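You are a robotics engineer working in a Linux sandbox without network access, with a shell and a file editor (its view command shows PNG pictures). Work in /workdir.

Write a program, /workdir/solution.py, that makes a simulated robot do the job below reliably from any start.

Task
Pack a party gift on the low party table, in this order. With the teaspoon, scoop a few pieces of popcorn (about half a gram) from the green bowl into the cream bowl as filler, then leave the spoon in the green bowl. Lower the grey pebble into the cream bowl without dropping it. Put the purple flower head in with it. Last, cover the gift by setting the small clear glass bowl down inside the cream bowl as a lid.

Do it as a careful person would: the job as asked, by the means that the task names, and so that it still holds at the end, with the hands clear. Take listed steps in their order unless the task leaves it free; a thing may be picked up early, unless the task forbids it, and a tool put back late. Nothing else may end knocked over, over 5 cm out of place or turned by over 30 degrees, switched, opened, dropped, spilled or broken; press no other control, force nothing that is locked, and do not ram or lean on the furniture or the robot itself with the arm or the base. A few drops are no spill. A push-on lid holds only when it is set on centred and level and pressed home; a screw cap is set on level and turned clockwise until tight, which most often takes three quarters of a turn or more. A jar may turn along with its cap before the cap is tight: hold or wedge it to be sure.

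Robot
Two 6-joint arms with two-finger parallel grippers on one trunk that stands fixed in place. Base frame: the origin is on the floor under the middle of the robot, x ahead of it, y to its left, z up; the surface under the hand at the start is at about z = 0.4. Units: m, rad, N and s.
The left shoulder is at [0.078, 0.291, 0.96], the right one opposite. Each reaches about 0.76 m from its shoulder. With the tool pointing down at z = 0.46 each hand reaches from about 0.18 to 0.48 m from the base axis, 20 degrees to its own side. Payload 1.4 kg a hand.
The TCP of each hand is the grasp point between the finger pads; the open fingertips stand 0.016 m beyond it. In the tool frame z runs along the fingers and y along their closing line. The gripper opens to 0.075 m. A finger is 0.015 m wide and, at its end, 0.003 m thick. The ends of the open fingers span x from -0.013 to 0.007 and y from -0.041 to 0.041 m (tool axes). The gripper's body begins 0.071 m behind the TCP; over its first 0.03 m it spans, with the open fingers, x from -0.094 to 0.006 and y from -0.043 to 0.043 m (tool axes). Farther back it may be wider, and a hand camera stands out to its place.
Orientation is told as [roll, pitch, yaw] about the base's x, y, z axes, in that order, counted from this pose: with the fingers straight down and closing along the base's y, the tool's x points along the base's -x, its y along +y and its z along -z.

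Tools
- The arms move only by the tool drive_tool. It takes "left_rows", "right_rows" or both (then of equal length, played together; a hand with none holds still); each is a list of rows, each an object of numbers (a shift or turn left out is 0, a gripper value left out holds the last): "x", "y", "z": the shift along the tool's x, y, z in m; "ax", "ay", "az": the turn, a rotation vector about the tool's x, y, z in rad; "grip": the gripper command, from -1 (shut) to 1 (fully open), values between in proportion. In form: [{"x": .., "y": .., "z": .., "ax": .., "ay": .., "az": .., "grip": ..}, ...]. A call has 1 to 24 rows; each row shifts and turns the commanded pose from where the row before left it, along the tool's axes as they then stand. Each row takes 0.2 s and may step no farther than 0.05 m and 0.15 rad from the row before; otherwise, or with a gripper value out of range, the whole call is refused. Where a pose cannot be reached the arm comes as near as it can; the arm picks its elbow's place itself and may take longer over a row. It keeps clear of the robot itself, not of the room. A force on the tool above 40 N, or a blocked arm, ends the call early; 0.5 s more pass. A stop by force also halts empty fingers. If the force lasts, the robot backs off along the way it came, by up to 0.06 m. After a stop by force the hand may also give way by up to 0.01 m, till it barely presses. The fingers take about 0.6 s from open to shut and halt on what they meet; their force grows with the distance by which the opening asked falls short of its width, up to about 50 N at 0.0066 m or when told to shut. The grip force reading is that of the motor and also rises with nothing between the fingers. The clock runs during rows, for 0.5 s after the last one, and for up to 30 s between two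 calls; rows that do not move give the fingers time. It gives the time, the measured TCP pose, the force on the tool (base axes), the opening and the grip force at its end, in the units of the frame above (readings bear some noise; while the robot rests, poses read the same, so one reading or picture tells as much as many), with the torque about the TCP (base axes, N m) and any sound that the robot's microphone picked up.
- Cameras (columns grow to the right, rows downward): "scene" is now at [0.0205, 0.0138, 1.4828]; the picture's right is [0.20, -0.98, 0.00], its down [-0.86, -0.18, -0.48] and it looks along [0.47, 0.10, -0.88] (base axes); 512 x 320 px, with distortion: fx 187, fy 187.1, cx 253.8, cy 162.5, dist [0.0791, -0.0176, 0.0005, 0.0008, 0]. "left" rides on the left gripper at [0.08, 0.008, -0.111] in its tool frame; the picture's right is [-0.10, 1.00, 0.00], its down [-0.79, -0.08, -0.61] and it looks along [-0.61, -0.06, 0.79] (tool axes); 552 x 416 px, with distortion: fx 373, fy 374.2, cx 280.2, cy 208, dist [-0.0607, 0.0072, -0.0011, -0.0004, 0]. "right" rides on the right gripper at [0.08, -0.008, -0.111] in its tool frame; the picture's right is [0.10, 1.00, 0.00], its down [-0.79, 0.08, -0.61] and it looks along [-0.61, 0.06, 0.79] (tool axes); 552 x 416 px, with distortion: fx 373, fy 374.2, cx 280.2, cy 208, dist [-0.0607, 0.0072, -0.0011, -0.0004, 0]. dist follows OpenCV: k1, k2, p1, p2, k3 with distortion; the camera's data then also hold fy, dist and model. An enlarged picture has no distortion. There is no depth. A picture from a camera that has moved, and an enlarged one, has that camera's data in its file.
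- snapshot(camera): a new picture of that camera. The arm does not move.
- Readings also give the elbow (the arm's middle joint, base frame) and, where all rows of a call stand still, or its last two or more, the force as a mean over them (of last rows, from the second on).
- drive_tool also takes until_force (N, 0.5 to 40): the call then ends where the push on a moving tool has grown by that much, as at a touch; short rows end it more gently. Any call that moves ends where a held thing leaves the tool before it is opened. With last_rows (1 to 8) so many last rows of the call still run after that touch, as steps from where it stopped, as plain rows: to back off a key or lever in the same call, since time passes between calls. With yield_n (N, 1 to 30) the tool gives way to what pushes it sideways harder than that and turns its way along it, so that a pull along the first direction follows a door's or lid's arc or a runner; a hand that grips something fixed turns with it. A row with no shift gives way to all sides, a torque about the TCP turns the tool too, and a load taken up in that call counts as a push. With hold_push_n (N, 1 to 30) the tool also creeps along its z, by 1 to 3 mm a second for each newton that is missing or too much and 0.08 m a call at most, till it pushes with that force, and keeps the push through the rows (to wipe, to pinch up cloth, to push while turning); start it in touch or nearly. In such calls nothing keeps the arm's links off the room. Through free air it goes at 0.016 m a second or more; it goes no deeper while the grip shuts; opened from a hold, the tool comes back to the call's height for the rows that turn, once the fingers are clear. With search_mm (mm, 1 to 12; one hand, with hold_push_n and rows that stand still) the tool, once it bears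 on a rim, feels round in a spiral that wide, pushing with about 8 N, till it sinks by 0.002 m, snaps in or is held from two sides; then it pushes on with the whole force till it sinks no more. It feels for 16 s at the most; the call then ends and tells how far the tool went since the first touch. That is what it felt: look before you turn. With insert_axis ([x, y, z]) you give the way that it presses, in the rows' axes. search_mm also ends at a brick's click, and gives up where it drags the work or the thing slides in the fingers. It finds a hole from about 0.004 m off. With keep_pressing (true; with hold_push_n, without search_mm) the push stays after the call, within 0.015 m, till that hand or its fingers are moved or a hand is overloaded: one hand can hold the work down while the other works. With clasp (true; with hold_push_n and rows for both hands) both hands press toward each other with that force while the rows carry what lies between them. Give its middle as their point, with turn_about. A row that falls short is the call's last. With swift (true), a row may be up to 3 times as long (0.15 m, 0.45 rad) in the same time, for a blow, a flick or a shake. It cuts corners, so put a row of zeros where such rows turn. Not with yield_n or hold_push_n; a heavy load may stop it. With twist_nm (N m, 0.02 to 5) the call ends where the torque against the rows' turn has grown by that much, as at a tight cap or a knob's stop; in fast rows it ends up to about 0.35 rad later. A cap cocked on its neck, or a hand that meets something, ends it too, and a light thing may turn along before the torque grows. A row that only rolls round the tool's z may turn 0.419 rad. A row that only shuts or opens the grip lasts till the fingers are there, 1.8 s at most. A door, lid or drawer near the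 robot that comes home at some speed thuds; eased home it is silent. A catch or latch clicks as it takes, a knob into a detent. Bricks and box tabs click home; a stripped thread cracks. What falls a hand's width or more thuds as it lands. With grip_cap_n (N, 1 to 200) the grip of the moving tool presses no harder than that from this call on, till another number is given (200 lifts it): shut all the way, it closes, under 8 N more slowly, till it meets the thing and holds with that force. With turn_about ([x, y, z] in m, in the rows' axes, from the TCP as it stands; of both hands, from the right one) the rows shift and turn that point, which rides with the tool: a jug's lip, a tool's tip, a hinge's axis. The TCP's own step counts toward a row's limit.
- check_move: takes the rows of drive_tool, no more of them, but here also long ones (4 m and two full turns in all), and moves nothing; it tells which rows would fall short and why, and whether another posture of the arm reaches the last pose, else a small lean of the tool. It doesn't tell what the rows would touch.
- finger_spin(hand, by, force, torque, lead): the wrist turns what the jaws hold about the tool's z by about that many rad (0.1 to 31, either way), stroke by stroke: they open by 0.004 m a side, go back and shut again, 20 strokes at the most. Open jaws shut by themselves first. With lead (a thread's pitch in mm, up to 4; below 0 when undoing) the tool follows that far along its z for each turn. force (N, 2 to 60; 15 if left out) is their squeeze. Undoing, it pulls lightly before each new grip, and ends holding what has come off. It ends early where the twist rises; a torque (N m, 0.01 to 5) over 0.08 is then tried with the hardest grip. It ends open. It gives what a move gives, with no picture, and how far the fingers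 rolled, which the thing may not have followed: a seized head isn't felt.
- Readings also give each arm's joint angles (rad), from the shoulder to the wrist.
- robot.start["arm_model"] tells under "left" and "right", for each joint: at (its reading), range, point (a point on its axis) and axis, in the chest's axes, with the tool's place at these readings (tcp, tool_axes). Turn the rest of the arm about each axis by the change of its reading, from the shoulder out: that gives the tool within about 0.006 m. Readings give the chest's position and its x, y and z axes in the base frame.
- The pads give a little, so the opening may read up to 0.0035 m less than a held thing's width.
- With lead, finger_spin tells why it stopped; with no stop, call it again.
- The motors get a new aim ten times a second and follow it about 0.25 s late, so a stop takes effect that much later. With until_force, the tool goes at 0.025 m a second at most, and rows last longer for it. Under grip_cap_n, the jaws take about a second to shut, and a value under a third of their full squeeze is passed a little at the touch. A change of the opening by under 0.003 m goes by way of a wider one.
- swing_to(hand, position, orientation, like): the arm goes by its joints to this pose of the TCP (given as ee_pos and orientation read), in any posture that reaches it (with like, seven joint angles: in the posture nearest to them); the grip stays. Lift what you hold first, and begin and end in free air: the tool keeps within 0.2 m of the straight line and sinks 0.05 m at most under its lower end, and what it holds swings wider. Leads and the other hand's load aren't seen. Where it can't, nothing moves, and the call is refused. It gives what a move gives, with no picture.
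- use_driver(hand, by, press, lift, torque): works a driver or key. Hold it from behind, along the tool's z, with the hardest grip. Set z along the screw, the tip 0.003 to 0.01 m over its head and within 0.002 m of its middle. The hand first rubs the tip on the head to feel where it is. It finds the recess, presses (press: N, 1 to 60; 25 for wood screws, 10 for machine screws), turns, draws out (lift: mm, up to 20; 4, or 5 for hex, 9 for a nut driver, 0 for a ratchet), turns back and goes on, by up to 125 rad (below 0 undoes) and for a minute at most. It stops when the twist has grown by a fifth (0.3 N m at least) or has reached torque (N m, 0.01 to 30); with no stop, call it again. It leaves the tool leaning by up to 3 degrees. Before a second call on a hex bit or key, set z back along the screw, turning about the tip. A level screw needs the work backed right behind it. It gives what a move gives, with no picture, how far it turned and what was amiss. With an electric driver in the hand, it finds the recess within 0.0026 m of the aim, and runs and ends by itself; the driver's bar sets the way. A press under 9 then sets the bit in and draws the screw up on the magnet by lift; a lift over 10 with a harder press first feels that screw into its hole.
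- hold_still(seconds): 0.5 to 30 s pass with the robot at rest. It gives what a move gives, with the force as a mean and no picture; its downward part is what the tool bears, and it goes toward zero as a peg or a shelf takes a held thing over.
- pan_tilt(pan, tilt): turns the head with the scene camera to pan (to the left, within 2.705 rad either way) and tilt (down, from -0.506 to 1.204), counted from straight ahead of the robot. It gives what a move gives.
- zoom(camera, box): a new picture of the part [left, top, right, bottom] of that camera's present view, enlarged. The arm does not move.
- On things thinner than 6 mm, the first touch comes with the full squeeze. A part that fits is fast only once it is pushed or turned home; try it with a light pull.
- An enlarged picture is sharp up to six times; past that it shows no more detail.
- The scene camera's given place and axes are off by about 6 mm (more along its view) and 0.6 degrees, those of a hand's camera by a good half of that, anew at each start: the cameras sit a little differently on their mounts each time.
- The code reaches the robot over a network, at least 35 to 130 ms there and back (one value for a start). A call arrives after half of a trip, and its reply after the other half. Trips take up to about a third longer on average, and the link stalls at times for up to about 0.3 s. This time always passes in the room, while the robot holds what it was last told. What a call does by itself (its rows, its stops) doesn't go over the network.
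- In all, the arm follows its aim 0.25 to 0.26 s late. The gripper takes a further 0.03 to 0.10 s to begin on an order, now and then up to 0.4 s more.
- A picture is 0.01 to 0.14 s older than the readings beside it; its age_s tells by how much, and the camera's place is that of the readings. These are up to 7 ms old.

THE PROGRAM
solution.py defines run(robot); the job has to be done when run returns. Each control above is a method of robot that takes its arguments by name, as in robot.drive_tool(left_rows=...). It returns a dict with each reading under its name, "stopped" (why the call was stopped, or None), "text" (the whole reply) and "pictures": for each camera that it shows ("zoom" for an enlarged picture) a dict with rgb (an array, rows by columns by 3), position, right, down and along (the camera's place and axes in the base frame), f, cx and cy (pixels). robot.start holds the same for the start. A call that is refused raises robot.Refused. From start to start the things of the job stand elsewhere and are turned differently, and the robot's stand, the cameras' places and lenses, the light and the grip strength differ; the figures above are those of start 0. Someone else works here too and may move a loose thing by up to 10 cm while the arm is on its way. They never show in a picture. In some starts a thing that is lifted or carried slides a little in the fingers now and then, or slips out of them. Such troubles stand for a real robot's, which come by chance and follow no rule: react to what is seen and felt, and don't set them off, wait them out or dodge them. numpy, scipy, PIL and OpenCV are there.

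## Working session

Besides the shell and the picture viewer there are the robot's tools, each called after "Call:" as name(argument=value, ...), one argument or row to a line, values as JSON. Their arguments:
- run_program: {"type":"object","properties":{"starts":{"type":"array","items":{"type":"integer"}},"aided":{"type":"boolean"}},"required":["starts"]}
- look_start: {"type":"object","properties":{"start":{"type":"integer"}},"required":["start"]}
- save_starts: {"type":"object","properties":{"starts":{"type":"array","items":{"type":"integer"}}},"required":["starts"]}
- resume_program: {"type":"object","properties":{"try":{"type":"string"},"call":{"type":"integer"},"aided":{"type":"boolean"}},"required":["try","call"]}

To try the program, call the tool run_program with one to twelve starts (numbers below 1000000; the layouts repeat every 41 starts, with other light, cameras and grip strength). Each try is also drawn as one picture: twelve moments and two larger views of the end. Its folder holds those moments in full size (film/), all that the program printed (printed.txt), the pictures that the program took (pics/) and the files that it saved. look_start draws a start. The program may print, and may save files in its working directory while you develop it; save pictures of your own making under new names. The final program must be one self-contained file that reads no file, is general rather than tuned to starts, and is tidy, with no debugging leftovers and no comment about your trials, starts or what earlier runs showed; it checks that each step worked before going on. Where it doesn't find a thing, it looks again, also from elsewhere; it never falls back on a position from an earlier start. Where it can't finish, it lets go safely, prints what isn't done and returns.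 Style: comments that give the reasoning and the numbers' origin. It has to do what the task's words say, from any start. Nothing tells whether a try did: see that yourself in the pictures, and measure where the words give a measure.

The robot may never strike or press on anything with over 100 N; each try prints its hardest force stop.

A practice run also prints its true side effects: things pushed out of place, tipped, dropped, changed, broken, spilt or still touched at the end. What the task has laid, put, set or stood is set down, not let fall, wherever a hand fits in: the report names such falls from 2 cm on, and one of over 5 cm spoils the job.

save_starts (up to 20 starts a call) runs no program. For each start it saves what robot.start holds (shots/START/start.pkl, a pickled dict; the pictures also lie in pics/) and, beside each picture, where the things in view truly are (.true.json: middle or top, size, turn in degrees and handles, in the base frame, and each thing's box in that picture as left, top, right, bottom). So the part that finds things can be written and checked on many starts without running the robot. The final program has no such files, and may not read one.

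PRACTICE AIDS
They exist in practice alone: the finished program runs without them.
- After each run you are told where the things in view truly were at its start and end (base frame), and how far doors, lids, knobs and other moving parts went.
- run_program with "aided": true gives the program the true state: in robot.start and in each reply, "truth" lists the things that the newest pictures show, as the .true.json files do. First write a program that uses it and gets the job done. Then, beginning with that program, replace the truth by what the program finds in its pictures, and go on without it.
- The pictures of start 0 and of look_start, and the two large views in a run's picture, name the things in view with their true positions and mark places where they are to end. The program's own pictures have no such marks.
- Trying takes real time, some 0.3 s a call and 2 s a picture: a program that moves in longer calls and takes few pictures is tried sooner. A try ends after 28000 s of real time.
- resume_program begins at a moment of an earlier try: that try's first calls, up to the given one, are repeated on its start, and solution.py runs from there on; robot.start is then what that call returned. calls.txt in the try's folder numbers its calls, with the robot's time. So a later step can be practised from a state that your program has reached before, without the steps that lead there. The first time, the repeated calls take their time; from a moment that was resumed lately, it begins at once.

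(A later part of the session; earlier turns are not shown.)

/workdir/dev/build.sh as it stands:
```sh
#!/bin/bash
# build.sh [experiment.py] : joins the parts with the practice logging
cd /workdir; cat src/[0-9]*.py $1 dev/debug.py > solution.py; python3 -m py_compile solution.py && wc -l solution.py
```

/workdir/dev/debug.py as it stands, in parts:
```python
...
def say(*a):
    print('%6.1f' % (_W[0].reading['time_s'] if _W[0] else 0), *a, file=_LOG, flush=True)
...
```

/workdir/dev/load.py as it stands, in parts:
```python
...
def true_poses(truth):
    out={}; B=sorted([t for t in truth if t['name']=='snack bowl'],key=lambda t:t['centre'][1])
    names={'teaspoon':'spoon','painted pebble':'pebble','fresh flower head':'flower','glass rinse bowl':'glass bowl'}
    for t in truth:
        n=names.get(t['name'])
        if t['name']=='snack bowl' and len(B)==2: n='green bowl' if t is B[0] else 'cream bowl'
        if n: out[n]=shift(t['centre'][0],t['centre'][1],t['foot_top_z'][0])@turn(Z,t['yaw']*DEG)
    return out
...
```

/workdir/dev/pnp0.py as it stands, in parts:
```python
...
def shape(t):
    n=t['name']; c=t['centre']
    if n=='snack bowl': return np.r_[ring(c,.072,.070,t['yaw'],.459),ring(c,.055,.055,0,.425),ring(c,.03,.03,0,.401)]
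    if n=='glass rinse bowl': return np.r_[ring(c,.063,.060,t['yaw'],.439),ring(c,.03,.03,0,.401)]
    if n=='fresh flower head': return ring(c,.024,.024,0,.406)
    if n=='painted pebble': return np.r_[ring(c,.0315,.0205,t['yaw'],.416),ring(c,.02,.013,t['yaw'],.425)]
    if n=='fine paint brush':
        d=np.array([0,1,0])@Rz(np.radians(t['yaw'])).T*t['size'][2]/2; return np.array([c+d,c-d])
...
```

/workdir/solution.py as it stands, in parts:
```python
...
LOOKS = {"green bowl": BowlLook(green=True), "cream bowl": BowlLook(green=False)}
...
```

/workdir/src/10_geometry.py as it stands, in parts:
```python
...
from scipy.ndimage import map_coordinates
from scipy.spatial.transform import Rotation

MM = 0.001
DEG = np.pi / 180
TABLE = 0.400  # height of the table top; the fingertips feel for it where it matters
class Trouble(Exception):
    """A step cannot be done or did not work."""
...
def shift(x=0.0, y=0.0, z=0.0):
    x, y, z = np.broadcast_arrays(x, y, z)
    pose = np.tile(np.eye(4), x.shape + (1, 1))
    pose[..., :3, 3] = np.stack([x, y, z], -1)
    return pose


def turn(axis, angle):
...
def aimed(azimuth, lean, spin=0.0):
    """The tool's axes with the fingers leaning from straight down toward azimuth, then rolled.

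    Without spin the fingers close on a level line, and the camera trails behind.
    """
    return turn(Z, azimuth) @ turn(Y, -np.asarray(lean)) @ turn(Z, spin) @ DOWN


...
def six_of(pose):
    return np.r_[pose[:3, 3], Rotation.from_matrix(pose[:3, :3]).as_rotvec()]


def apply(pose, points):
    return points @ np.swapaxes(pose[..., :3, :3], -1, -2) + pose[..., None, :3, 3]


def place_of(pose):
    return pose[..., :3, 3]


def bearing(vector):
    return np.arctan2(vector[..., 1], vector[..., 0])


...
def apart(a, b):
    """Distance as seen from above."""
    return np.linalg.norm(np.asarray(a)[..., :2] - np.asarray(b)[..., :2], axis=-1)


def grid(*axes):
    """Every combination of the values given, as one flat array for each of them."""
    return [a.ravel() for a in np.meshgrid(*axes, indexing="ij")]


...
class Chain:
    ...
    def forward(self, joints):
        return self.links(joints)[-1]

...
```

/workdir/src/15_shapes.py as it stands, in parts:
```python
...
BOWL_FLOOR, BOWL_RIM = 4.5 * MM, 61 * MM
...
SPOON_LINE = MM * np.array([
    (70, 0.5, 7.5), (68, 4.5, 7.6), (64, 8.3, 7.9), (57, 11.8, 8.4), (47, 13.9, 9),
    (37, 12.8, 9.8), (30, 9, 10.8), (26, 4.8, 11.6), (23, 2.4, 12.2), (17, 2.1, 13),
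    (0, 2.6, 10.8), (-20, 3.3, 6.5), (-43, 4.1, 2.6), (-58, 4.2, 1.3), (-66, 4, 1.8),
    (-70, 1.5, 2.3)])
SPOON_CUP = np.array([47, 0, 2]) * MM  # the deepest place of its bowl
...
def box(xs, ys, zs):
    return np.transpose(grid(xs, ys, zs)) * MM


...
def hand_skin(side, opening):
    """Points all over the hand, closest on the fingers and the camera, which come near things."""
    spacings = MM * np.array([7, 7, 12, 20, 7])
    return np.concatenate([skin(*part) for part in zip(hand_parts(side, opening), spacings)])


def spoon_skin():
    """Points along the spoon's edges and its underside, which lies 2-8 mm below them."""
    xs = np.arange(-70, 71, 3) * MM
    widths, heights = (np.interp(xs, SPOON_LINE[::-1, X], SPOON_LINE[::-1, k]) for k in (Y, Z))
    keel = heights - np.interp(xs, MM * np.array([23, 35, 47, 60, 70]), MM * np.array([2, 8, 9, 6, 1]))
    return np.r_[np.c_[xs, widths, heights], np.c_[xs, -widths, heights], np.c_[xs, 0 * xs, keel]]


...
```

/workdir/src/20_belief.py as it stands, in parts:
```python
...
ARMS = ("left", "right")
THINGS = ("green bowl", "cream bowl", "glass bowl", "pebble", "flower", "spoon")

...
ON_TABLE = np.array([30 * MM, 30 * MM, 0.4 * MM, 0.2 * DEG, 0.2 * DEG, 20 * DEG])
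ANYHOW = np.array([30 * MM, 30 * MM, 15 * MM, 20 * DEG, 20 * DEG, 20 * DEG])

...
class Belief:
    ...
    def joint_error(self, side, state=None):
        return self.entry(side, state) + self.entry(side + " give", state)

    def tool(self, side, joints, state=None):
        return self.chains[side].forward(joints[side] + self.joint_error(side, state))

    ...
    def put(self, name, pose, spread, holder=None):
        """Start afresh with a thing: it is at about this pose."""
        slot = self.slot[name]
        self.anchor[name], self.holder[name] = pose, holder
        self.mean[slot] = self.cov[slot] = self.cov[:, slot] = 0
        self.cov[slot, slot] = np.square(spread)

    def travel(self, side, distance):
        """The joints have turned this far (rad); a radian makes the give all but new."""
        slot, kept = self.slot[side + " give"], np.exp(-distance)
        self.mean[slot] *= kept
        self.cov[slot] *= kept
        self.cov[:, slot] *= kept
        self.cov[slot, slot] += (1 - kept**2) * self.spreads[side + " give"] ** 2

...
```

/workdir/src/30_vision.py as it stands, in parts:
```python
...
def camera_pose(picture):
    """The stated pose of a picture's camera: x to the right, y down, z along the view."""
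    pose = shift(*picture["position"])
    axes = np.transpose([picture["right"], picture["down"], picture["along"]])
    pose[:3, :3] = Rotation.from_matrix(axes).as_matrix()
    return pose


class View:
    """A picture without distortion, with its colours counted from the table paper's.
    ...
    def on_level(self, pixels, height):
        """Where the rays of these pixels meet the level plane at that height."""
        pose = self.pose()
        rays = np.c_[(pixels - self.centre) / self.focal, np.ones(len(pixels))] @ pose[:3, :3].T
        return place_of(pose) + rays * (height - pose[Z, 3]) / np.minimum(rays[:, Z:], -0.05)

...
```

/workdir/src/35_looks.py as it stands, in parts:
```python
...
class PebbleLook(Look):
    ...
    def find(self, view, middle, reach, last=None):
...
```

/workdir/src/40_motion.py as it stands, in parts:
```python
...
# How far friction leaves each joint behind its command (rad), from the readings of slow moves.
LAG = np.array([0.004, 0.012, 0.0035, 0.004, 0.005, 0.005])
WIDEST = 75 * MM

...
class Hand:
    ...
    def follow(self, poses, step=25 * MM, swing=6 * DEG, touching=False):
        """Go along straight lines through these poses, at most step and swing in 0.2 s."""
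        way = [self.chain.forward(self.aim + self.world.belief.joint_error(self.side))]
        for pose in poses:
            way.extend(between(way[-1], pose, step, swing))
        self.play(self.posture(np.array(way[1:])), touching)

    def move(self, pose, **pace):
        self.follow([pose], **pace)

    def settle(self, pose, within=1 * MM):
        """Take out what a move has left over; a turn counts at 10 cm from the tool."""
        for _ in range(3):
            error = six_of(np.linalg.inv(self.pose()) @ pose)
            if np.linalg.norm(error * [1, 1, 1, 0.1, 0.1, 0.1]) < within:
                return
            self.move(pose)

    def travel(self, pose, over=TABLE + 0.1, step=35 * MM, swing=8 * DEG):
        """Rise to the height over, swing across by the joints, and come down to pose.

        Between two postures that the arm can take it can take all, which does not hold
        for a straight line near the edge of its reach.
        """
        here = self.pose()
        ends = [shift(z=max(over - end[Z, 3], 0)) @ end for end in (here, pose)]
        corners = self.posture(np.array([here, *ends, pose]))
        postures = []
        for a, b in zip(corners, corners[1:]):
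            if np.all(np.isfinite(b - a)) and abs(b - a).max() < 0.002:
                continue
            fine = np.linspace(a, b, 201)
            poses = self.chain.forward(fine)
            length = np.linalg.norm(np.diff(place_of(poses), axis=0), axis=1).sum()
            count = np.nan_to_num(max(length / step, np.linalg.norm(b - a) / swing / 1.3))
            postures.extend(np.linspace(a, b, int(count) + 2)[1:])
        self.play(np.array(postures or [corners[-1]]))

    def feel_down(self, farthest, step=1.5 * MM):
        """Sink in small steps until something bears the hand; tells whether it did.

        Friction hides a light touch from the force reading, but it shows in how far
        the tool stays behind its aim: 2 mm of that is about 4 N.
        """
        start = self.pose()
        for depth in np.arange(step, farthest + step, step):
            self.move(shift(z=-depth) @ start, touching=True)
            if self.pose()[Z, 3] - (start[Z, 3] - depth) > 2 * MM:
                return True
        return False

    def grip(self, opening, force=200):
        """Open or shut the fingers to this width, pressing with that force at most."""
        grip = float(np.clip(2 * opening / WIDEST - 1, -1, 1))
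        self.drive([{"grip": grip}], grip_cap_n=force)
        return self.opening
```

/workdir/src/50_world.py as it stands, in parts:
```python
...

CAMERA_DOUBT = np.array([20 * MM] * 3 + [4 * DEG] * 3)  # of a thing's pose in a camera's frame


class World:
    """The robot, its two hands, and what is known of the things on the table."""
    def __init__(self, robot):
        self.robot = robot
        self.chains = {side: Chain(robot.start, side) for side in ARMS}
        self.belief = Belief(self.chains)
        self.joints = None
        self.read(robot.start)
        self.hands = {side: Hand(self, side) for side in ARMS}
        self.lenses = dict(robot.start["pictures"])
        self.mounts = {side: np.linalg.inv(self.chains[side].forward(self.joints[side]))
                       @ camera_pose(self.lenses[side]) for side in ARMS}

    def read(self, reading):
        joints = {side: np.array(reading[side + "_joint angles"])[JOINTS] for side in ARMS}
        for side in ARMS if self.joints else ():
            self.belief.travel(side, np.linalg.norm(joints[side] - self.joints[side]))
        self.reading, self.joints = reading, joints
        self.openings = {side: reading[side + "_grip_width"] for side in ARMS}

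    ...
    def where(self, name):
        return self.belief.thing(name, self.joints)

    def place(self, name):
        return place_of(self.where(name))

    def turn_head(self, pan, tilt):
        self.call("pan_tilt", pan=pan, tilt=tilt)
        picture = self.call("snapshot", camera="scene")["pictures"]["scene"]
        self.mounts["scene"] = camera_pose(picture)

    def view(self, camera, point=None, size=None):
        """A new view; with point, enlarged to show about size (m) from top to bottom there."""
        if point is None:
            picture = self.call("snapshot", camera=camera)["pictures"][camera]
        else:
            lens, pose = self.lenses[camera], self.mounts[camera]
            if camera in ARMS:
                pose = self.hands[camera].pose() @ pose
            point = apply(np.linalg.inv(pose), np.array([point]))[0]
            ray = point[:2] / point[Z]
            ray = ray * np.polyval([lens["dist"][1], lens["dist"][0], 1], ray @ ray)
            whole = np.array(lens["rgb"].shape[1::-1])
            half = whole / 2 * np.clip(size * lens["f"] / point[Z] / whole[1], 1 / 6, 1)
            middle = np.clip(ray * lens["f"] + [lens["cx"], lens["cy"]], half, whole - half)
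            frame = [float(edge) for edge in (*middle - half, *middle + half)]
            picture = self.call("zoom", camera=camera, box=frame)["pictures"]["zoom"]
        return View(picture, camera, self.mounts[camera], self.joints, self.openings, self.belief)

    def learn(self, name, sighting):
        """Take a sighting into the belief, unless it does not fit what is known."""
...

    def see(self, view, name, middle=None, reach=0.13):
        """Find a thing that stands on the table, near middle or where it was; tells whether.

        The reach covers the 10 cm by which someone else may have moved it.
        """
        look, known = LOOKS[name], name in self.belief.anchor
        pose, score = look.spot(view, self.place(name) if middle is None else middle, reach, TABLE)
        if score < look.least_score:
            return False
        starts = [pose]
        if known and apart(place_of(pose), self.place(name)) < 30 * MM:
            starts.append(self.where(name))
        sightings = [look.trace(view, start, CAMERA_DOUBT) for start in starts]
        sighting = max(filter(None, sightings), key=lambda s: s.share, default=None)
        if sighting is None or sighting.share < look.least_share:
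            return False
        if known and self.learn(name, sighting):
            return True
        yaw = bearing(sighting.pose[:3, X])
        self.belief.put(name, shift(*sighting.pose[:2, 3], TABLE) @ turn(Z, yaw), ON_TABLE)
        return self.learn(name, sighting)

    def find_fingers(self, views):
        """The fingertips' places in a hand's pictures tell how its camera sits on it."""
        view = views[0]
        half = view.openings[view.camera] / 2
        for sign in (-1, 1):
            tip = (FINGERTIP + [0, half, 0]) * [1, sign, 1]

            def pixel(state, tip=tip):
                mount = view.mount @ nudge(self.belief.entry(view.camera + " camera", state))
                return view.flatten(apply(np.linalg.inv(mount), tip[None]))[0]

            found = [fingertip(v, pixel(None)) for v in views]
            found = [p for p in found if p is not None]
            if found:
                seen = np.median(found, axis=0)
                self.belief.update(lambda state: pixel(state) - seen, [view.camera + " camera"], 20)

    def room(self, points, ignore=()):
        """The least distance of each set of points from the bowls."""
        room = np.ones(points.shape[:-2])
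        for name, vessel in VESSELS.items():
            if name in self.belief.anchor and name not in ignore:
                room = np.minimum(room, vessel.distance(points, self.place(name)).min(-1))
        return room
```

```bash
cd /workdir && python3 - <<'E'
s=open('src/50_world.py').read()
s=s.replace('''
CAMERA_DOUBT = np.array([20 * MM] * 3 + [4 * DEG] * 3)  # of a thing's pose in a camera's frame

''','''
''')
s=s.replace('''                       @ camera_pose(self.lenses[side]) for side in ARMS}
''','''                       @ camera_pose(self.lenses[side]) for side in ARMS}
        self.papers = {camera: [] for camera in self.lenses}
        self.table_view = self.table_corners = None
''')
s=s.replace("""        return View(picture, camera, self.mounts[camera], self.joints, self.openings, self.belief)
""","""        return View(picture, camera, self.mounts[camera], self.joints, self.openings, self.belief,
                    self.papers[camera])
""")
old=s[s.index("    def see(self"):s.index("    def find_fingers")]
new='''    def ground(self, name, point):
        """The point under this one that the thing would rest on: a bowl's floor, or the table."""
        for bowl in VESSELS if name in ("pebble", "flower") else ():
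            if bowl in self.belief.anchor and apart(point, self.place(bowl)) < 50 * MM:
                return np.r_[point[:2], self.place(bowl)[Z] + BOWL_FLOOR]
        return np.r_[point[:2], TABLE]

    def settle(self, name, pose):
        """The thing has been moved or let go: it rests at about this pose."""
        foot = self.ground(name, place_of(pose))
        self.belief.put(name, shift(*foot) @ turn(Z, bearing(pose[:3, X])),
                        ON_TABLE if foot[Z] == TABLE else IN_BOWL)

    def accept(self, name, sighting):
        """Learn from a sighting; if it does not fit, the thing has been moved."""
        if name in self.belief.anchor and not self.belief.holder[name] and self.learn(name, sighting):
            return True
        self.settle(name, sighting.pose)
        return self.learn(name, sighting)

    def see(self, view, name, reach=0.13):
        """Find a thing near where it was; tells whether.

        The reach covers the 10 cm by which someone else may have moved it.
        """
        middle = self.ground(name, self.place(name))
        sighting = LOOKS[name].find(view, middle, reach, self.where(name))
        return sighting is not None and self.accept(name, sighting)

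    def find_table(self, view):
        """The table's top is the convex hull of the largest patch of plain paper."""
        paper = (abs(view.blue) < 0.08) & (abs(view.green) < 0.04) & (abs(view.light) < 0.35)
        paper = cv2.morphologyEx(np.uint8(paper & ~view.hidden), cv2.MORPH_OPEN, np.ones((5, 5)))
        patches = cv2.findContours(paper, cv2.RETR_EXTERNAL, cv2.CHAIN_APPROX_SIMPLE)[0]
        self.table_view = view
        self.table_corners = cv2.convexHull(max(patches, key=cv2.contourArea))[:, 0]

    def inland(self, points):
        """How far inside the paper's edge these points lie."""
        corners = self.table_view.on_level(self.table_corners, TABLE)[:, :2]
        sides = ConvexHull(corners).equations
        return -(points[..., :2] @ sides[:, :2].T + sides[:, 2]).max(-1)

'''
s=s.replace(old,new)
old=s[s.index("    def room(self"):]
new='''    def room(self, points, ignore=()):
        """The least distance of each set of points from the bowls."""
        room = np.ones(points.shape[:-2])
        for name, vessel in VESSELS.items():
            if name in self.belief.anchor and not self.belief.holder[name] and name not in ignore:
                room = np.minimum(room, vessel.distance(points, self.place(name)).min(-1))
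        return room


'''
s=s.replace(old,new)
open('src/50_world.py','w').write(s)
s=open('src/10_geometry.py').read()
s=s.replace("from scipy.spatial.transform","from scipy.spatial import ConvexHull\nfrom scipy.spatial.transform")
open('src/10_geometry.py','w').write(s)
s=open('src/20_belief.py').read()
s=s.replace("ANYHOW =","IN_BOWL = np.array([30 * MM, 30 * MM, 1.5 * MM, 4 * DEG, 4 * DEG, 20 * DEG])\nANYHOW =")
open('src/20_belief.py','w').write(s)

s=open('src/40_motion.py').read()
s=s.replace("LAG = np.array([0.004, 0.012, 0.0035, 0.004, 0.005, 0.005])","LAG = np.array([0.003, 0.012, 0.004, 0.004, 0.004, 0.004])")
old=s[s.index("    def settle(self"):s.index("    def travel(self")]
new='''    def settle(self, pose, within=1.8 * MM):
        """Take out what a move has left over, slowly; a turn counts at 10 cm from the tool."""
        for _ in range(3):
            error = six_of(np.linalg.inv(self.pose()) @ pose)
            if np.linalg.norm(error * [1, 1, 1, 0.1, 0.1, 0.1]) < within:
                return
            self.move(pose, step=1.5 * MM)

'''
s=s.replace(old,new)
old=s[s.index("    def feel_down(self"):s.index("    def grip(self")]
new='''    def aimed_pose(self):
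        """Where the tool would be if nothing were in its way."""
        return self.chain.forward(self.aim + self.world.belief.joint_error(self.side))

    def feel_down(self, farthest, step=2 * MM):
        """Sink in small steps until something bears the hand; tells whether it did.

        Friction hides a light touch from the force reading, but it shows in how far
        the tool stays behind its aim: up to 2 mm in free air, and 3 mm at about 6 N.
        """
        start = self.pose()
        for depth in np.arange(step, farthest + step, step):
            self.move(shift(z=-depth) @ start, touching=True)
            if self.pose()[Z, 3] - self.aimed_pose()[Z, 3] > 2.7 * MM:
                return True
        return False

    def rise(self, height, step=15 * MM):
        self.move(shift(z=height) @ self.pose(), step=step)

'''
s=s.replace(old,new)
s=s.replace("        way = [self.chain.forward(self.aim + self.world.belief.joint_error(self.side))]\n","        way = [self.aimed_pose()]\n")
open('src/40_motion.py','w').write(s)
E
cat > src/60_planning.py <<'E'
# --------------------------------------------------------------------------- choosing poses

CLUTTER = 12 * MM  # what the hand's body keeps above the table: brushes lie there, 6 mm high


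def outward(hand, point):
    """The direction from the hand's shoulder to a point."""
    return bearing(np.asarray(point) - hand.chain.base)


def fingertips(pose, opening):
    """The corners of both fingers' ends."""
    corners = box([-7, 6], [0, 3], [16]) + [0, opening / 2, 0]
    return apply(pose, np.r_[corners, corners * [1, -1, 1]])


def lowered(pose, opening, height):
    """The pose moved up or down until the fingers' lowest corner is at that height."""
    return shift(z=height - fingertips(pose, opening)[..., Z].min(-1)) @ pose


def choose(hand, ways, cost, opening, load=None, ignore=(), least_room=1 * MM):
    """The index of the best of these ways, each a row of poses, or None if none will do.

    A way has to be within reach, and to keep the hand and its load (points in the tool
    frame) off the bowls. Costs count like radians of unwanted turn; joints within 0.08
    rad of a limit add to them, and so does room of less than 10 mm.
    """
    reserve = hand.reserve(ways).min(-1)
    cost = np.where(reserve > 0, cost + 5 * np.maximum(0.08 - reserve, 0), np.inf)
    points = hand_skin(hand.side, opening)
    body = points[:, Z] < -60 * MM
    order, best = np.argsort(cost), (np.inf, None)
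    for first in range(0, min(len(order), 1500), 10):
        batch = order[first:first + 10]
        if cost[batch[0]] >= best[0]:
            break
        placed = apply(ways[batch], points)
        room = np.minimum(hand.world.room(placed, ignore),
                          placed[..., body, Z].min(-1) - TABLE - CLUTTER)
        if load is not None:
            room = np.minimum(room, hand.world.room(apply(ways[batch], load), ignore))
        room = room.min(-1)
        total = np.where(room > least_room, cost[batch] + 60 * np.maximum(0.01 - room, 0), np.inf)
        if total.min() < best[0]:
            best = total.min(), batch[total.argmin()]
    return best[1]


def vantage(hand, point, distance, aside=0.0, least_lean=0.0):
    """A pose from which the camera looks down on point, at about that distance.

    The point is put a quarter of the way up the picture, where no finger hides it.
    """
    azimuth, lean, far = grid(np.arange(-30, 31, 10) * DEG, np.arange(least_lean, 0.9, 5 * DEG),
                              distance * np.array([1, 1.15, 1.3, 1.5]))
    poses = aimed(outward(hand, point) + aside + azimuth, lean)
    sight = place_of(poses @ hand.world.mounts[hand.side] @ shift(0, -0.27 * far, far))
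    poses = shift(*(point - sight).T) @ poses
    cost = lean + 3 * far + 0.3 * abs(azimuth) + 100 * np.maximum(SAFE - poses[:, Z, 3], 0)
    best = choose(hand, poses[:, None], cost, WIDEST)
    if best is None:
        raise Trouble("there is no pose to look from")
    return poses[best]


E
cat > src/65_search.py <<'E'
# --------------------------------------------------------------------------- looking for things

BOWLS = ("green bowl", "cream bowl")


def park(hand):
    """Up and out to the side, where the arm hides nothing from the head."""
    sign = 1 if hand.side == "left" else -1
    hand.travel(shift(0.33, sign * 0.46, 0.70) @ aimed(sign * 0.5, 0.0), over=0.6)


def survey(world, names):
    """Look for things all over the table with the head, in three enlarged views.

    Gives the names of those that were not found.
    """
    middles = [np.array([0.47, y, TABLE]) for y in (-0.26, 0, 0.26)]
    views = [world.view("scene", middle, 0.42) for middle in middles]
    missing = []
    for name in names:
        found = [LOOKS[name].find(view, middle, 0.24) for view, middle in zip(views, middles)]
        best = max(filter(None, found), key=lambda s: s.score * s.share * s.shown, default=None)
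        if best is None or not world.accept(name, best):
            missing.append(name)
    return missing


def glance(hand, *names):
    """One picture from the hand: tells whether all the named things were found in it.

    The two large bowls are taken in whenever they show, since they tie the views together.
    """
    world = hand.world
    view = world.view(hand.side)
    for bowl in BOWLS:
        if bowl not in names:
            world.see(view, bowl, reach=30 * MM)
    return all([world.see(view, name) for name in names])


def calibrate(hand, bowl):
    """Three views of a bowl from different sides show how the arm's readings err."""
    world, views = hand.world, []
    inward = 1 if hand.side == "right" else -1
    for distance, aside, lean in ((0.33, 0, 0), (0.28, 0.5, 0), (0.25, -0.3, 25 * DEG)):
        hand.travel(vantage(hand, world.place(bowl) + [0, 0, 0.05], distance, inward * aside, lean))
        views.append(world.view(hand.side))
        for name in BOWLS:
            world.see(views[-1], name)
    world.find_fingers(views)


def inspect(hand, name, *also):
    """Find a thing from close by. If it does not show, look from elsewhere, then with the head."""
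    world = hand.world
    for aside in (0, 0.6, -0.6, 0, 0.3, -0.3):
        before = world.place(name)
        hand.travel(vantage(hand, before + [0, 0, LOOKS[name].height], 0.23, aside))
        if glance(hand, *also, name):
            if apart(world.place(name), before) < 40 * MM:  # else it was at the picture's edge
                return
        elif aside:
            park(hand)
            survey(world, [*also, name])
    raise Trouble(f"the {name} is not to be found")


E
sed -i 's/^WIDEST = 75 \* MM/WIDEST = 75 * MM\nSAFE = TABLE + 0.1  # at this height the fingers and what they hold pass over the bowls/; s/def travel(self, pose, over=TABLE + 0.1,/def travel(self, pose, over=SAFE,/' src/40_motion.py
cat > src/70_spoon.py <<'E'
# --------------------------------------------------------------------------- the spoon

SPOON_SKIN = spoon_skin()
SPOON_TIP = SPOON_LINE[0] * [1, 0, 1]
HOLD_AT = -15 * MM  # 85 mm from the tip: the fingers stay above the rim, the handle is 6 mm wide
PINCH = 30 * MM  # the opening with which the fingers go down on either side of the handle

# The scoop, by the tip's place from the bowl's foot (ahead, up; mm) and the dip in degrees. The
# tip dives into the heap, runs 4 mm over the floor and climbs the far wall, which keeps the
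# pieces on the spoon while it levels. Each dip is the least at which the handle clears the rim.
SCOOP = np.array([(-8, 75, 48), (-8, 28, 48), (-6, 9, 48), (10, 8, 44), (26, 9, 38), (38, 14, 32),
                  (47, 23, 25), (54, 35, 18), (59, 48, 12), (61, 62, 6), (55, 78, -2), (40, 88, -7)])
SCOOP = SCOOP * [MM, MM, DEG]


def pinches(along, lean, spin=0.0, tilt=0.0):
    """Tool poses in the spoon's frame that close across its handle, the fingertips on the table."""
    axes = turn(X, tilt) @ aimed(0.0, lean, spin)
    height = np.interp(along, SPOON_LINE[::-1, X], SPOON_LINE[::-1, Z])
    pose = lowered(axes, PINCH, 0)
    # Along the fingers' middle, find the point at the handle's height, and put that on the handle.
    middle = place_of(pose) + pose[..., :3, Z] * ((height - pose[..., Z, 3]) / pose[..., Z, Z])[..., None]
    return shift(along - middle[..., X], -middle[..., Y]) @ pose


def scoop_ways(hand, held):
    """Tool poses along the scoop for the ways in which it could be made, and their costs."""
    bowl = hand.world.place("green bowl")
    heading, roll, aside = (a[:, None] for a in grid(
        np.arange(-120, 121, 10) * DEG, np.arange(-24, 25, 12) * DEG, MM * np.array([-10, 0, 10])))
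    ahead, up, dip = SCOOP.T
    spoon = (shift(*bowl) @ turn(Z, outward(hand, bowl) + heading) @ shift(ahead, aside, up)
             @ turn(Y, dip) @ turn(X, roll * np.maximum(dip, 0) / dip[0]) @ shift(*-SPOON_TIP))
    cost = 0.1 * abs(heading - 0.8) + abs(roll) + 15 * abs(aside)
    return spoon @ np.linalg.inv(held), cost[:, 0]


def pour_ways(hand, held):
    """Tool poses from a level spoon over the cream bowl to one tipped by 60 degrees or more.

    Its bowl is 6 mm deep and 28 mm wide, so the steepest slope in it is about 46 degrees.
    """
    bowl = hand.world.place("cream bowl")
    heading, swing, dip, roll, short, height = grid(
        np.arange(-60, 121, 20) * DEG, np.array([-45, 0, 45]) * DEG, np.arange(0, 61, 15) * DEG,
        np.arange(-75, 76, 15) * DEG, MM * np.array([0, 20]), MM * np.array([40, 55, 70, 85]))
    steep = np.cos(dip) * np.cos(roll) < np.cos(59 * DEG)
    heading, swing, dip, roll, short, height = (
        a[steep, None] for a in (heading, swing, dip, roll, short, height))
    part = np.linspace(0, 1, 5)
    spoon = (shift(*bowl) @ turn(Z, outward(hand, bowl)) @ shift(-short, 0, 85 * MM * (1 - part) + height * part)
             @ turn(Z, heading + swing * part) @ turn(Y, SCOOP[-1, 2] * (1 - part) + dip * part)
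             @ turn(X, roll * part) @ shift(*-SPOON_CUP))
    cost = 12 * height + 8 * short + 0.2 * abs(swing) + 0.1 * abs(heading - 0.5)
    return spoon @ np.linalg.inv(held), cost[:, 0]


def come_down(hand, name, pose, opening):
    """Hover over a pose, check that the thing is still there, and touch the table with the fingers.

    pose is in the thing's frame. Tells whether the thing had stayed where it was.
    """
    world = hand.world
    before = world.place(name)
    hand.grip(opening)
    hand.travel(shift(z=50 * MM) @ world.where(name) @ pose)
    if not glance(hand, name) or apart(world.place(name), before) > 12 * MM:
        return False
    goal = world.where(name) @ pose
    hand.move(shift(z=18 * MM) @ goal, step=10 * MM)
    hand.settle(shift(z=18 * MM) @ goal)
    hand.move(shift(z=6 * MM) @ goal, step=4 * MM)
    if not hand.feel_down(24 * MM):
        raise Trouble("the fingers did not find the table")
    say('TOUCH', (fingertips(hand.pose(), opening)[:, Z].min() - TABLE) * 1e3)
    return True


def pinch_spoon(hand, pose):
    """Grip the handle; the spoon is then known in the tool's frame. Tells whether it is held."""
    world = hand.world
    if not come_down(hand, "spoon", pose, PINCH):
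        return False
    if not 1.5 * MM < hand.grip(0) < 10 * MM:
        hand.grip(PINCH)
        hand.rise(50 * MM)
        return False
    # The fingers centre and align the handle; only the place along it has to be taken from sight.
    along = (np.linalg.inv(world.where("spoon")) @ hand.pose())[X, 3] - pose[X, 3]
    world.belief.put("spoon", np.linalg.inv(shift(along) @ pose), IN_HAND, hand.side)
    return True


IN_HAND = np.array([2 * MM, 0.5 * MM, 1.5 * MM, 4 * DEG, 2 * DEG, 1 * DEG])


def held_pose(hand, name):
    return np.linalg.inv(hand.pose()) @ hand.world.where(name)


E
cat > dev/exp5.py <<'E'
def tr(w, name='teaspoon'):
    t = [t for t in w.truth if t['name'] == name]
    if t: say('TRUTH', {k: v for k, v in t[0].items() if k in ('centre', 'yaw', 'tilt', 'foot_top_z')}, 'believed', apply(w.where('spoon'), np.array([[0, 0, .007]]))[0] * 1e3, 'yaw %.0f tilt %.0f' % (bearing(w.where('spoon')[:3, 0]) / DEG, np.arccos(w.where('spoon')[2, 2]) / DEG), 'green', w.place('green bowl') * 1e3, true_poses(w.truth).get('green bowl', np.eye(4))[:3, 3] * 1e3)
def run(robot):
    w = World(robot); h = w.hands['right']; L = w.hands['left']
    for s in w.hands.values(): park(s)
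    w.turn_head(0.0, 1.15); w.tag = 'survey'; w.find_table(w.view('scene', [.5, 0, TABLE], .7)); say(survey(w, THINGS))
    w.tag = 'cal'; calibrate(L, 'cream bowl'); park(L); calibrate(h, 'green bowl'); w.tag = 'spoon'
    lean = np.arange(20, 41, 5) * DEG; G = pinches(np.full(5, HOLD_AT), lean)
    for k in range(3):
        inspect(h, 'spoon'); P = w.where('spoon') @ G
        b = choose(h, np.stack([P, shift(z=.05) @ P], 1), abs(lean - 30 * DEG), PINCH); say('lean', lean[b] / DEG)
        if pinch_spoon(h, G[b]): break
    w.tag = 'held'; w.view('right'); h.rise(.03, .005); h.rise(.06); w.view('right'); tr(w)
    held = held_pose(h, 'spoon'); load = apply(held, SPOON_SKIN[SPOON_SKIN[:, 0] < .02])
    for k in range(4):
        ways, cost = scoop_ways(h, held); b = choose(h, ways, cost, .004, load); say('scoop', b, cost[b])
        h.travel(ways[b, 0]); w.tag = 'over green'; say(glance(h, 'green bowl')); tr(w)
        ways, cost = scoop_ways(h, held); W = ways[b]
        h.settle(W[0]); h.move(W[1], step=.01); h.settle(W[1])
        if k == 0:
            for P in W[2:]:
                h.move(P, step=.004, swing=2.5 * DEG, touching=True); w.tag = 'scooping'; w.view('scene', w.place('green bowl') + [0, 0, .04], .2); tr(w)
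        else: h.follow(W[2:], step=.004, swing=2.5 * DEG, touching=True)
        cup = apply(w.where('spoon'), SPOON_CUP[None])[0]
        w.tag = 'load'; w.view('scene', cup, .15); w.view('right'); tr(w)
        ways, cost = pour_ways(h, held); b = choose(h, ways, cost, .004, apply(held, SPOON_SKIN)); say('pour', b, cost[b]); W = ways[b]
        if k == 3:
            W = shift(*(w.place('green bowl') - w.place('cream bowl')) * [1, 1, 0] + [0, -.15, 0]) @ W; say(h.reserve(W))
        h.move(W[0], step=.012, swing=3 * DEG); w.tag = 'over cream'; say(glance(h, 'cream bowl')); w.view('scene', apply(w.where('spoon'), SPOON_CUP[None])[0], .15)
        h.follow(W[1:], step=.008, swing=5 * DEG); w.tag = 'poured'; w.view('scene', w.place('cream bowl') + [0, 0, .04], .2); tr(w)
        h.follow(W[-2::-1]); h.travel(vantage(h, w.place('cream bowl'), .25)); w.tag = 'count'; w.view('right'); w.view('right', w.place('cream bowl') + [0, 0, .01], .11); w.view('scene', w.place('cream bowl') + [0, 0, .01], .15)
E
dev/build.sh dev/exp5.py
```

```text
1402 solution.py
```

Call:
run_program(
  starts=[2,8],
  aided=true,
)

```text
start 2: the program ran to its end; ended at 172 s after 139 calls; force stops 0; side effects: teaspoon is still touched; picture: runs/009_start2/film.png
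truly, at the start (base frame, m): teaspoon middle [0.491, -0.275, 0.407], turned -6.0 degrees; snack bowl middle [0.472, -0.137, 0.431], turned -6.0 degrees; snack bowl middle [0.45, 0.03, 0.431], turned 180.0 degrees; painted pebble middle [0.492, 0.189, 0.416], turned 180.0 degrees; fresh flower head middle [0.552, 0.319, 0.406], turned 44.0 degrees; glass rinse bowl middle [0.49, 0.19, 0.42], turned 180.0 degrees; fine paint brush middle [0.392, 0.227, 0.403], turned 0.0 degrees; fine paint brush middle [0.385, 0.225, 0.403], turned 0.0 degrees; fine paint brush middle [0.378, 0.223, 0.403], turned 0.0 degrees; fine paint brush middle [0.371, 0.221, 0.403], turned -1.0 degrees; fine paint brush middle [0.363, 0.219, 0.403], turned -1.0 degrees; fine paint brush middle [0.356, 0.227, 0.403], turned -1.0 degrees; fine paint brush middle [0.349, 0.225, 0.403], turned -1.0 degrees; glass goblet middle [0.688, 0.049, 0.49], turned 100.0 degrees; large clay pot middle [0.767, 0.193, 0.476], turned 33.0 degrees
truly, at the end (base frame, m): teaspoon middle [0.433, 0.018, 0.509], turned 42.0 degrees; snack bowl middle [0.472, -0.137, 0.431], turned -6.0 degrees; snack bowl middle [0.45, 0.03, 0.431], turned 180.0 degrees; painted pebble middle [0.492, 0.189, 0.416], turned 180.0 degrees; fresh flower head middle [0.552, 0.319, 0.406], turned 44.0 degrees; glass rinse bowl middle [0.49, 0.19, 0.42], turned 180.0 degrees; fine paint brush middle [0.363, 0.219, 0.403], turned -1.0 degrees; fine paint brush middle [0.371, 0.221, 0.403], turned -1.0 degrees; fine paint brush middle [0.378, 0.223, 0.403], turned 0.0 degrees; fine paint brush middle [0.385, 0.225, 0.403], turned 0.0 degrees; fine paint brush middle [0.392, 0.227, 0.403], turned 0.0 degrees; fine paint brush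 middle [0.356, 0.227, 0.403], turned -1.0 degrees; fine paint brush middle [0.349, 0.225, 0.403], turned -1.0 degrees; glass goblet middle [0.688, 0.049, 0.49], turned 100.0 degrees; flameless candle middle [0.723, -0.116, 0.473], turned -30.0 degrees; candle switch middle [0.709, -0.142, 0.424], slid to 0.009 (shut 0.0, open 0.009)
truly, parts that move: candle switch slides from 0 (shut) to 9 (open) mm: 9 at the start, 9 to 9 on the way, 9 at the end; flip lid turns from 0 (shut) to 150 (open) degrees: -0 at the start, -0 to -0 on the way, -0 at the end; flip lid turns from 0 (shut) to 150 (open) degrees: -0 at the start, -0 to -0 on the way, -0 at the end; flip lid turns from 0 (shut) to 150 (open) degrees: -0 at the start, -0 to -0 on the way, -0 at the end; flip lid turns from 0 (shut) to 150 (open) degrees: -0 at the start, -0 to -0 on the way, -0 at the end; flip lid turns from 0 (shut) to 150 (open) degrees: -0 at the start, -0 to -0 on the way, -0 at the end

start 8: the program ran to its end; ended at 178 s after 140 calls; force stops 0; side effects: teaspoon is still touched; picture: runs/009_start8/film.png
truly, at the start (base frame, m): teaspoon middle [0.505, -0.333, 0.407], turned 51.0 degrees; snack bowl middle [0.433, -0.155, 0.431], turned -7.0 degrees; snack bowl middle [0.45, 0.03, 0.431], turned -180.0 degrees; painted pebble middle [0.491, 0.19, 0.416], turned 180.0 degrees; fresh flower head middle [0.592, 0.248, 0.406], turned -6.0 degrees; glass rinse bowl middle [0.49, 0.19, 0.42], turned 180.0 degrees; fine paint brush middle [0.363, 0.22, 0.403], turned -1.0 degrees; fine paint brush middle [0.371, 0.222, 0.403], turned -1.0 degrees; fine paint brush middle [0.378, 0.224, 0.403], turned 0.0 degrees; fine paint brush middle [0.385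, 0.226, 0.403], turned 0.0 degrees; fine paint brush middle [0.392, 0.228, 0.403], turned 0.0 degrees; fine paint brush middle [0.349, 0.226, 0.403], turned -1.0 degrees; fine paint brush middle [0.356, 0.228, 0.403], turned -1.0 degrees; glass goblet middle [0.688, 0.049, 0.49], turned 100.0 degrees
truly, at the end (base frame, m): teaspoon middle [0.414, 0.01, 0.508], turned 42.0 degrees; snack bowl middle [0.433, -0.155, 0.431], turned -7.0 degrees; snack bowl middle [0.45, 0.03, 0.431], turned 180.0 degrees; painted pebble middle [0.491, 0.19, 0.416], turned 180.0 degrees; fresh flower head middle [0.592, 0.248, 0.406], turned -6.0 degrees; glass rinse bowl middle [0.49, 0.19, 0.42], turned 180.0 degrees; fine paint brush middle [0.363, 0.22, 0.403], turned -1.0 degrees; fine paint brush middle [0.371, 0.222, 0.403], turned -1.0 degrees; fine paint brush middle [0.378, 0.224, 0.403], turned 0.0 degrees; fine paint brush middle [0.385, 0.226, 0.403], turned 0.0 degrees; fine paint brush middle [0.392, 0.228, 0.403], turned 0.0 degrees; fine paint brush middle [0.349, 0.226, 0.403], turned -1.0 degrees; fine paint brush middle [0.356, 0.228, 0.403], turned -1.0 degrees; glass goblet middle [0.688, 0.049, 0.49], turned 100.0 degrees; flameless candle middle [0.723, -0.116, 0.473], turned -30.0 degrees; candle switch middle [0.709, -0.141, 0.424], slid to 0.009 (shut 0.0, open 0.009)
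truly, parts that move: candle switch slides from 0 (shut) to 9 (open) mm: 9 at the start, 9 to 9 on the way, 9 at the end; flip lid turns from 0 (shut) to 150 (open) degrees: -0 at the start, -0 to -0 on the way, -0 at the end; flip lid turns from 0 (shut) to 150 (open) degrees: -0 at the start, -0 to -0 on the way, -0 at the end; flip lid turns from 0 (shut) to 150 (open) degrees: -0 at the start, -0 to -0 on the way, -0 at the end; flip lid turns from 0 (shut) to 150 (open) degrees: -0 at the start, -0 to -0 on the way, -0 at the end
```

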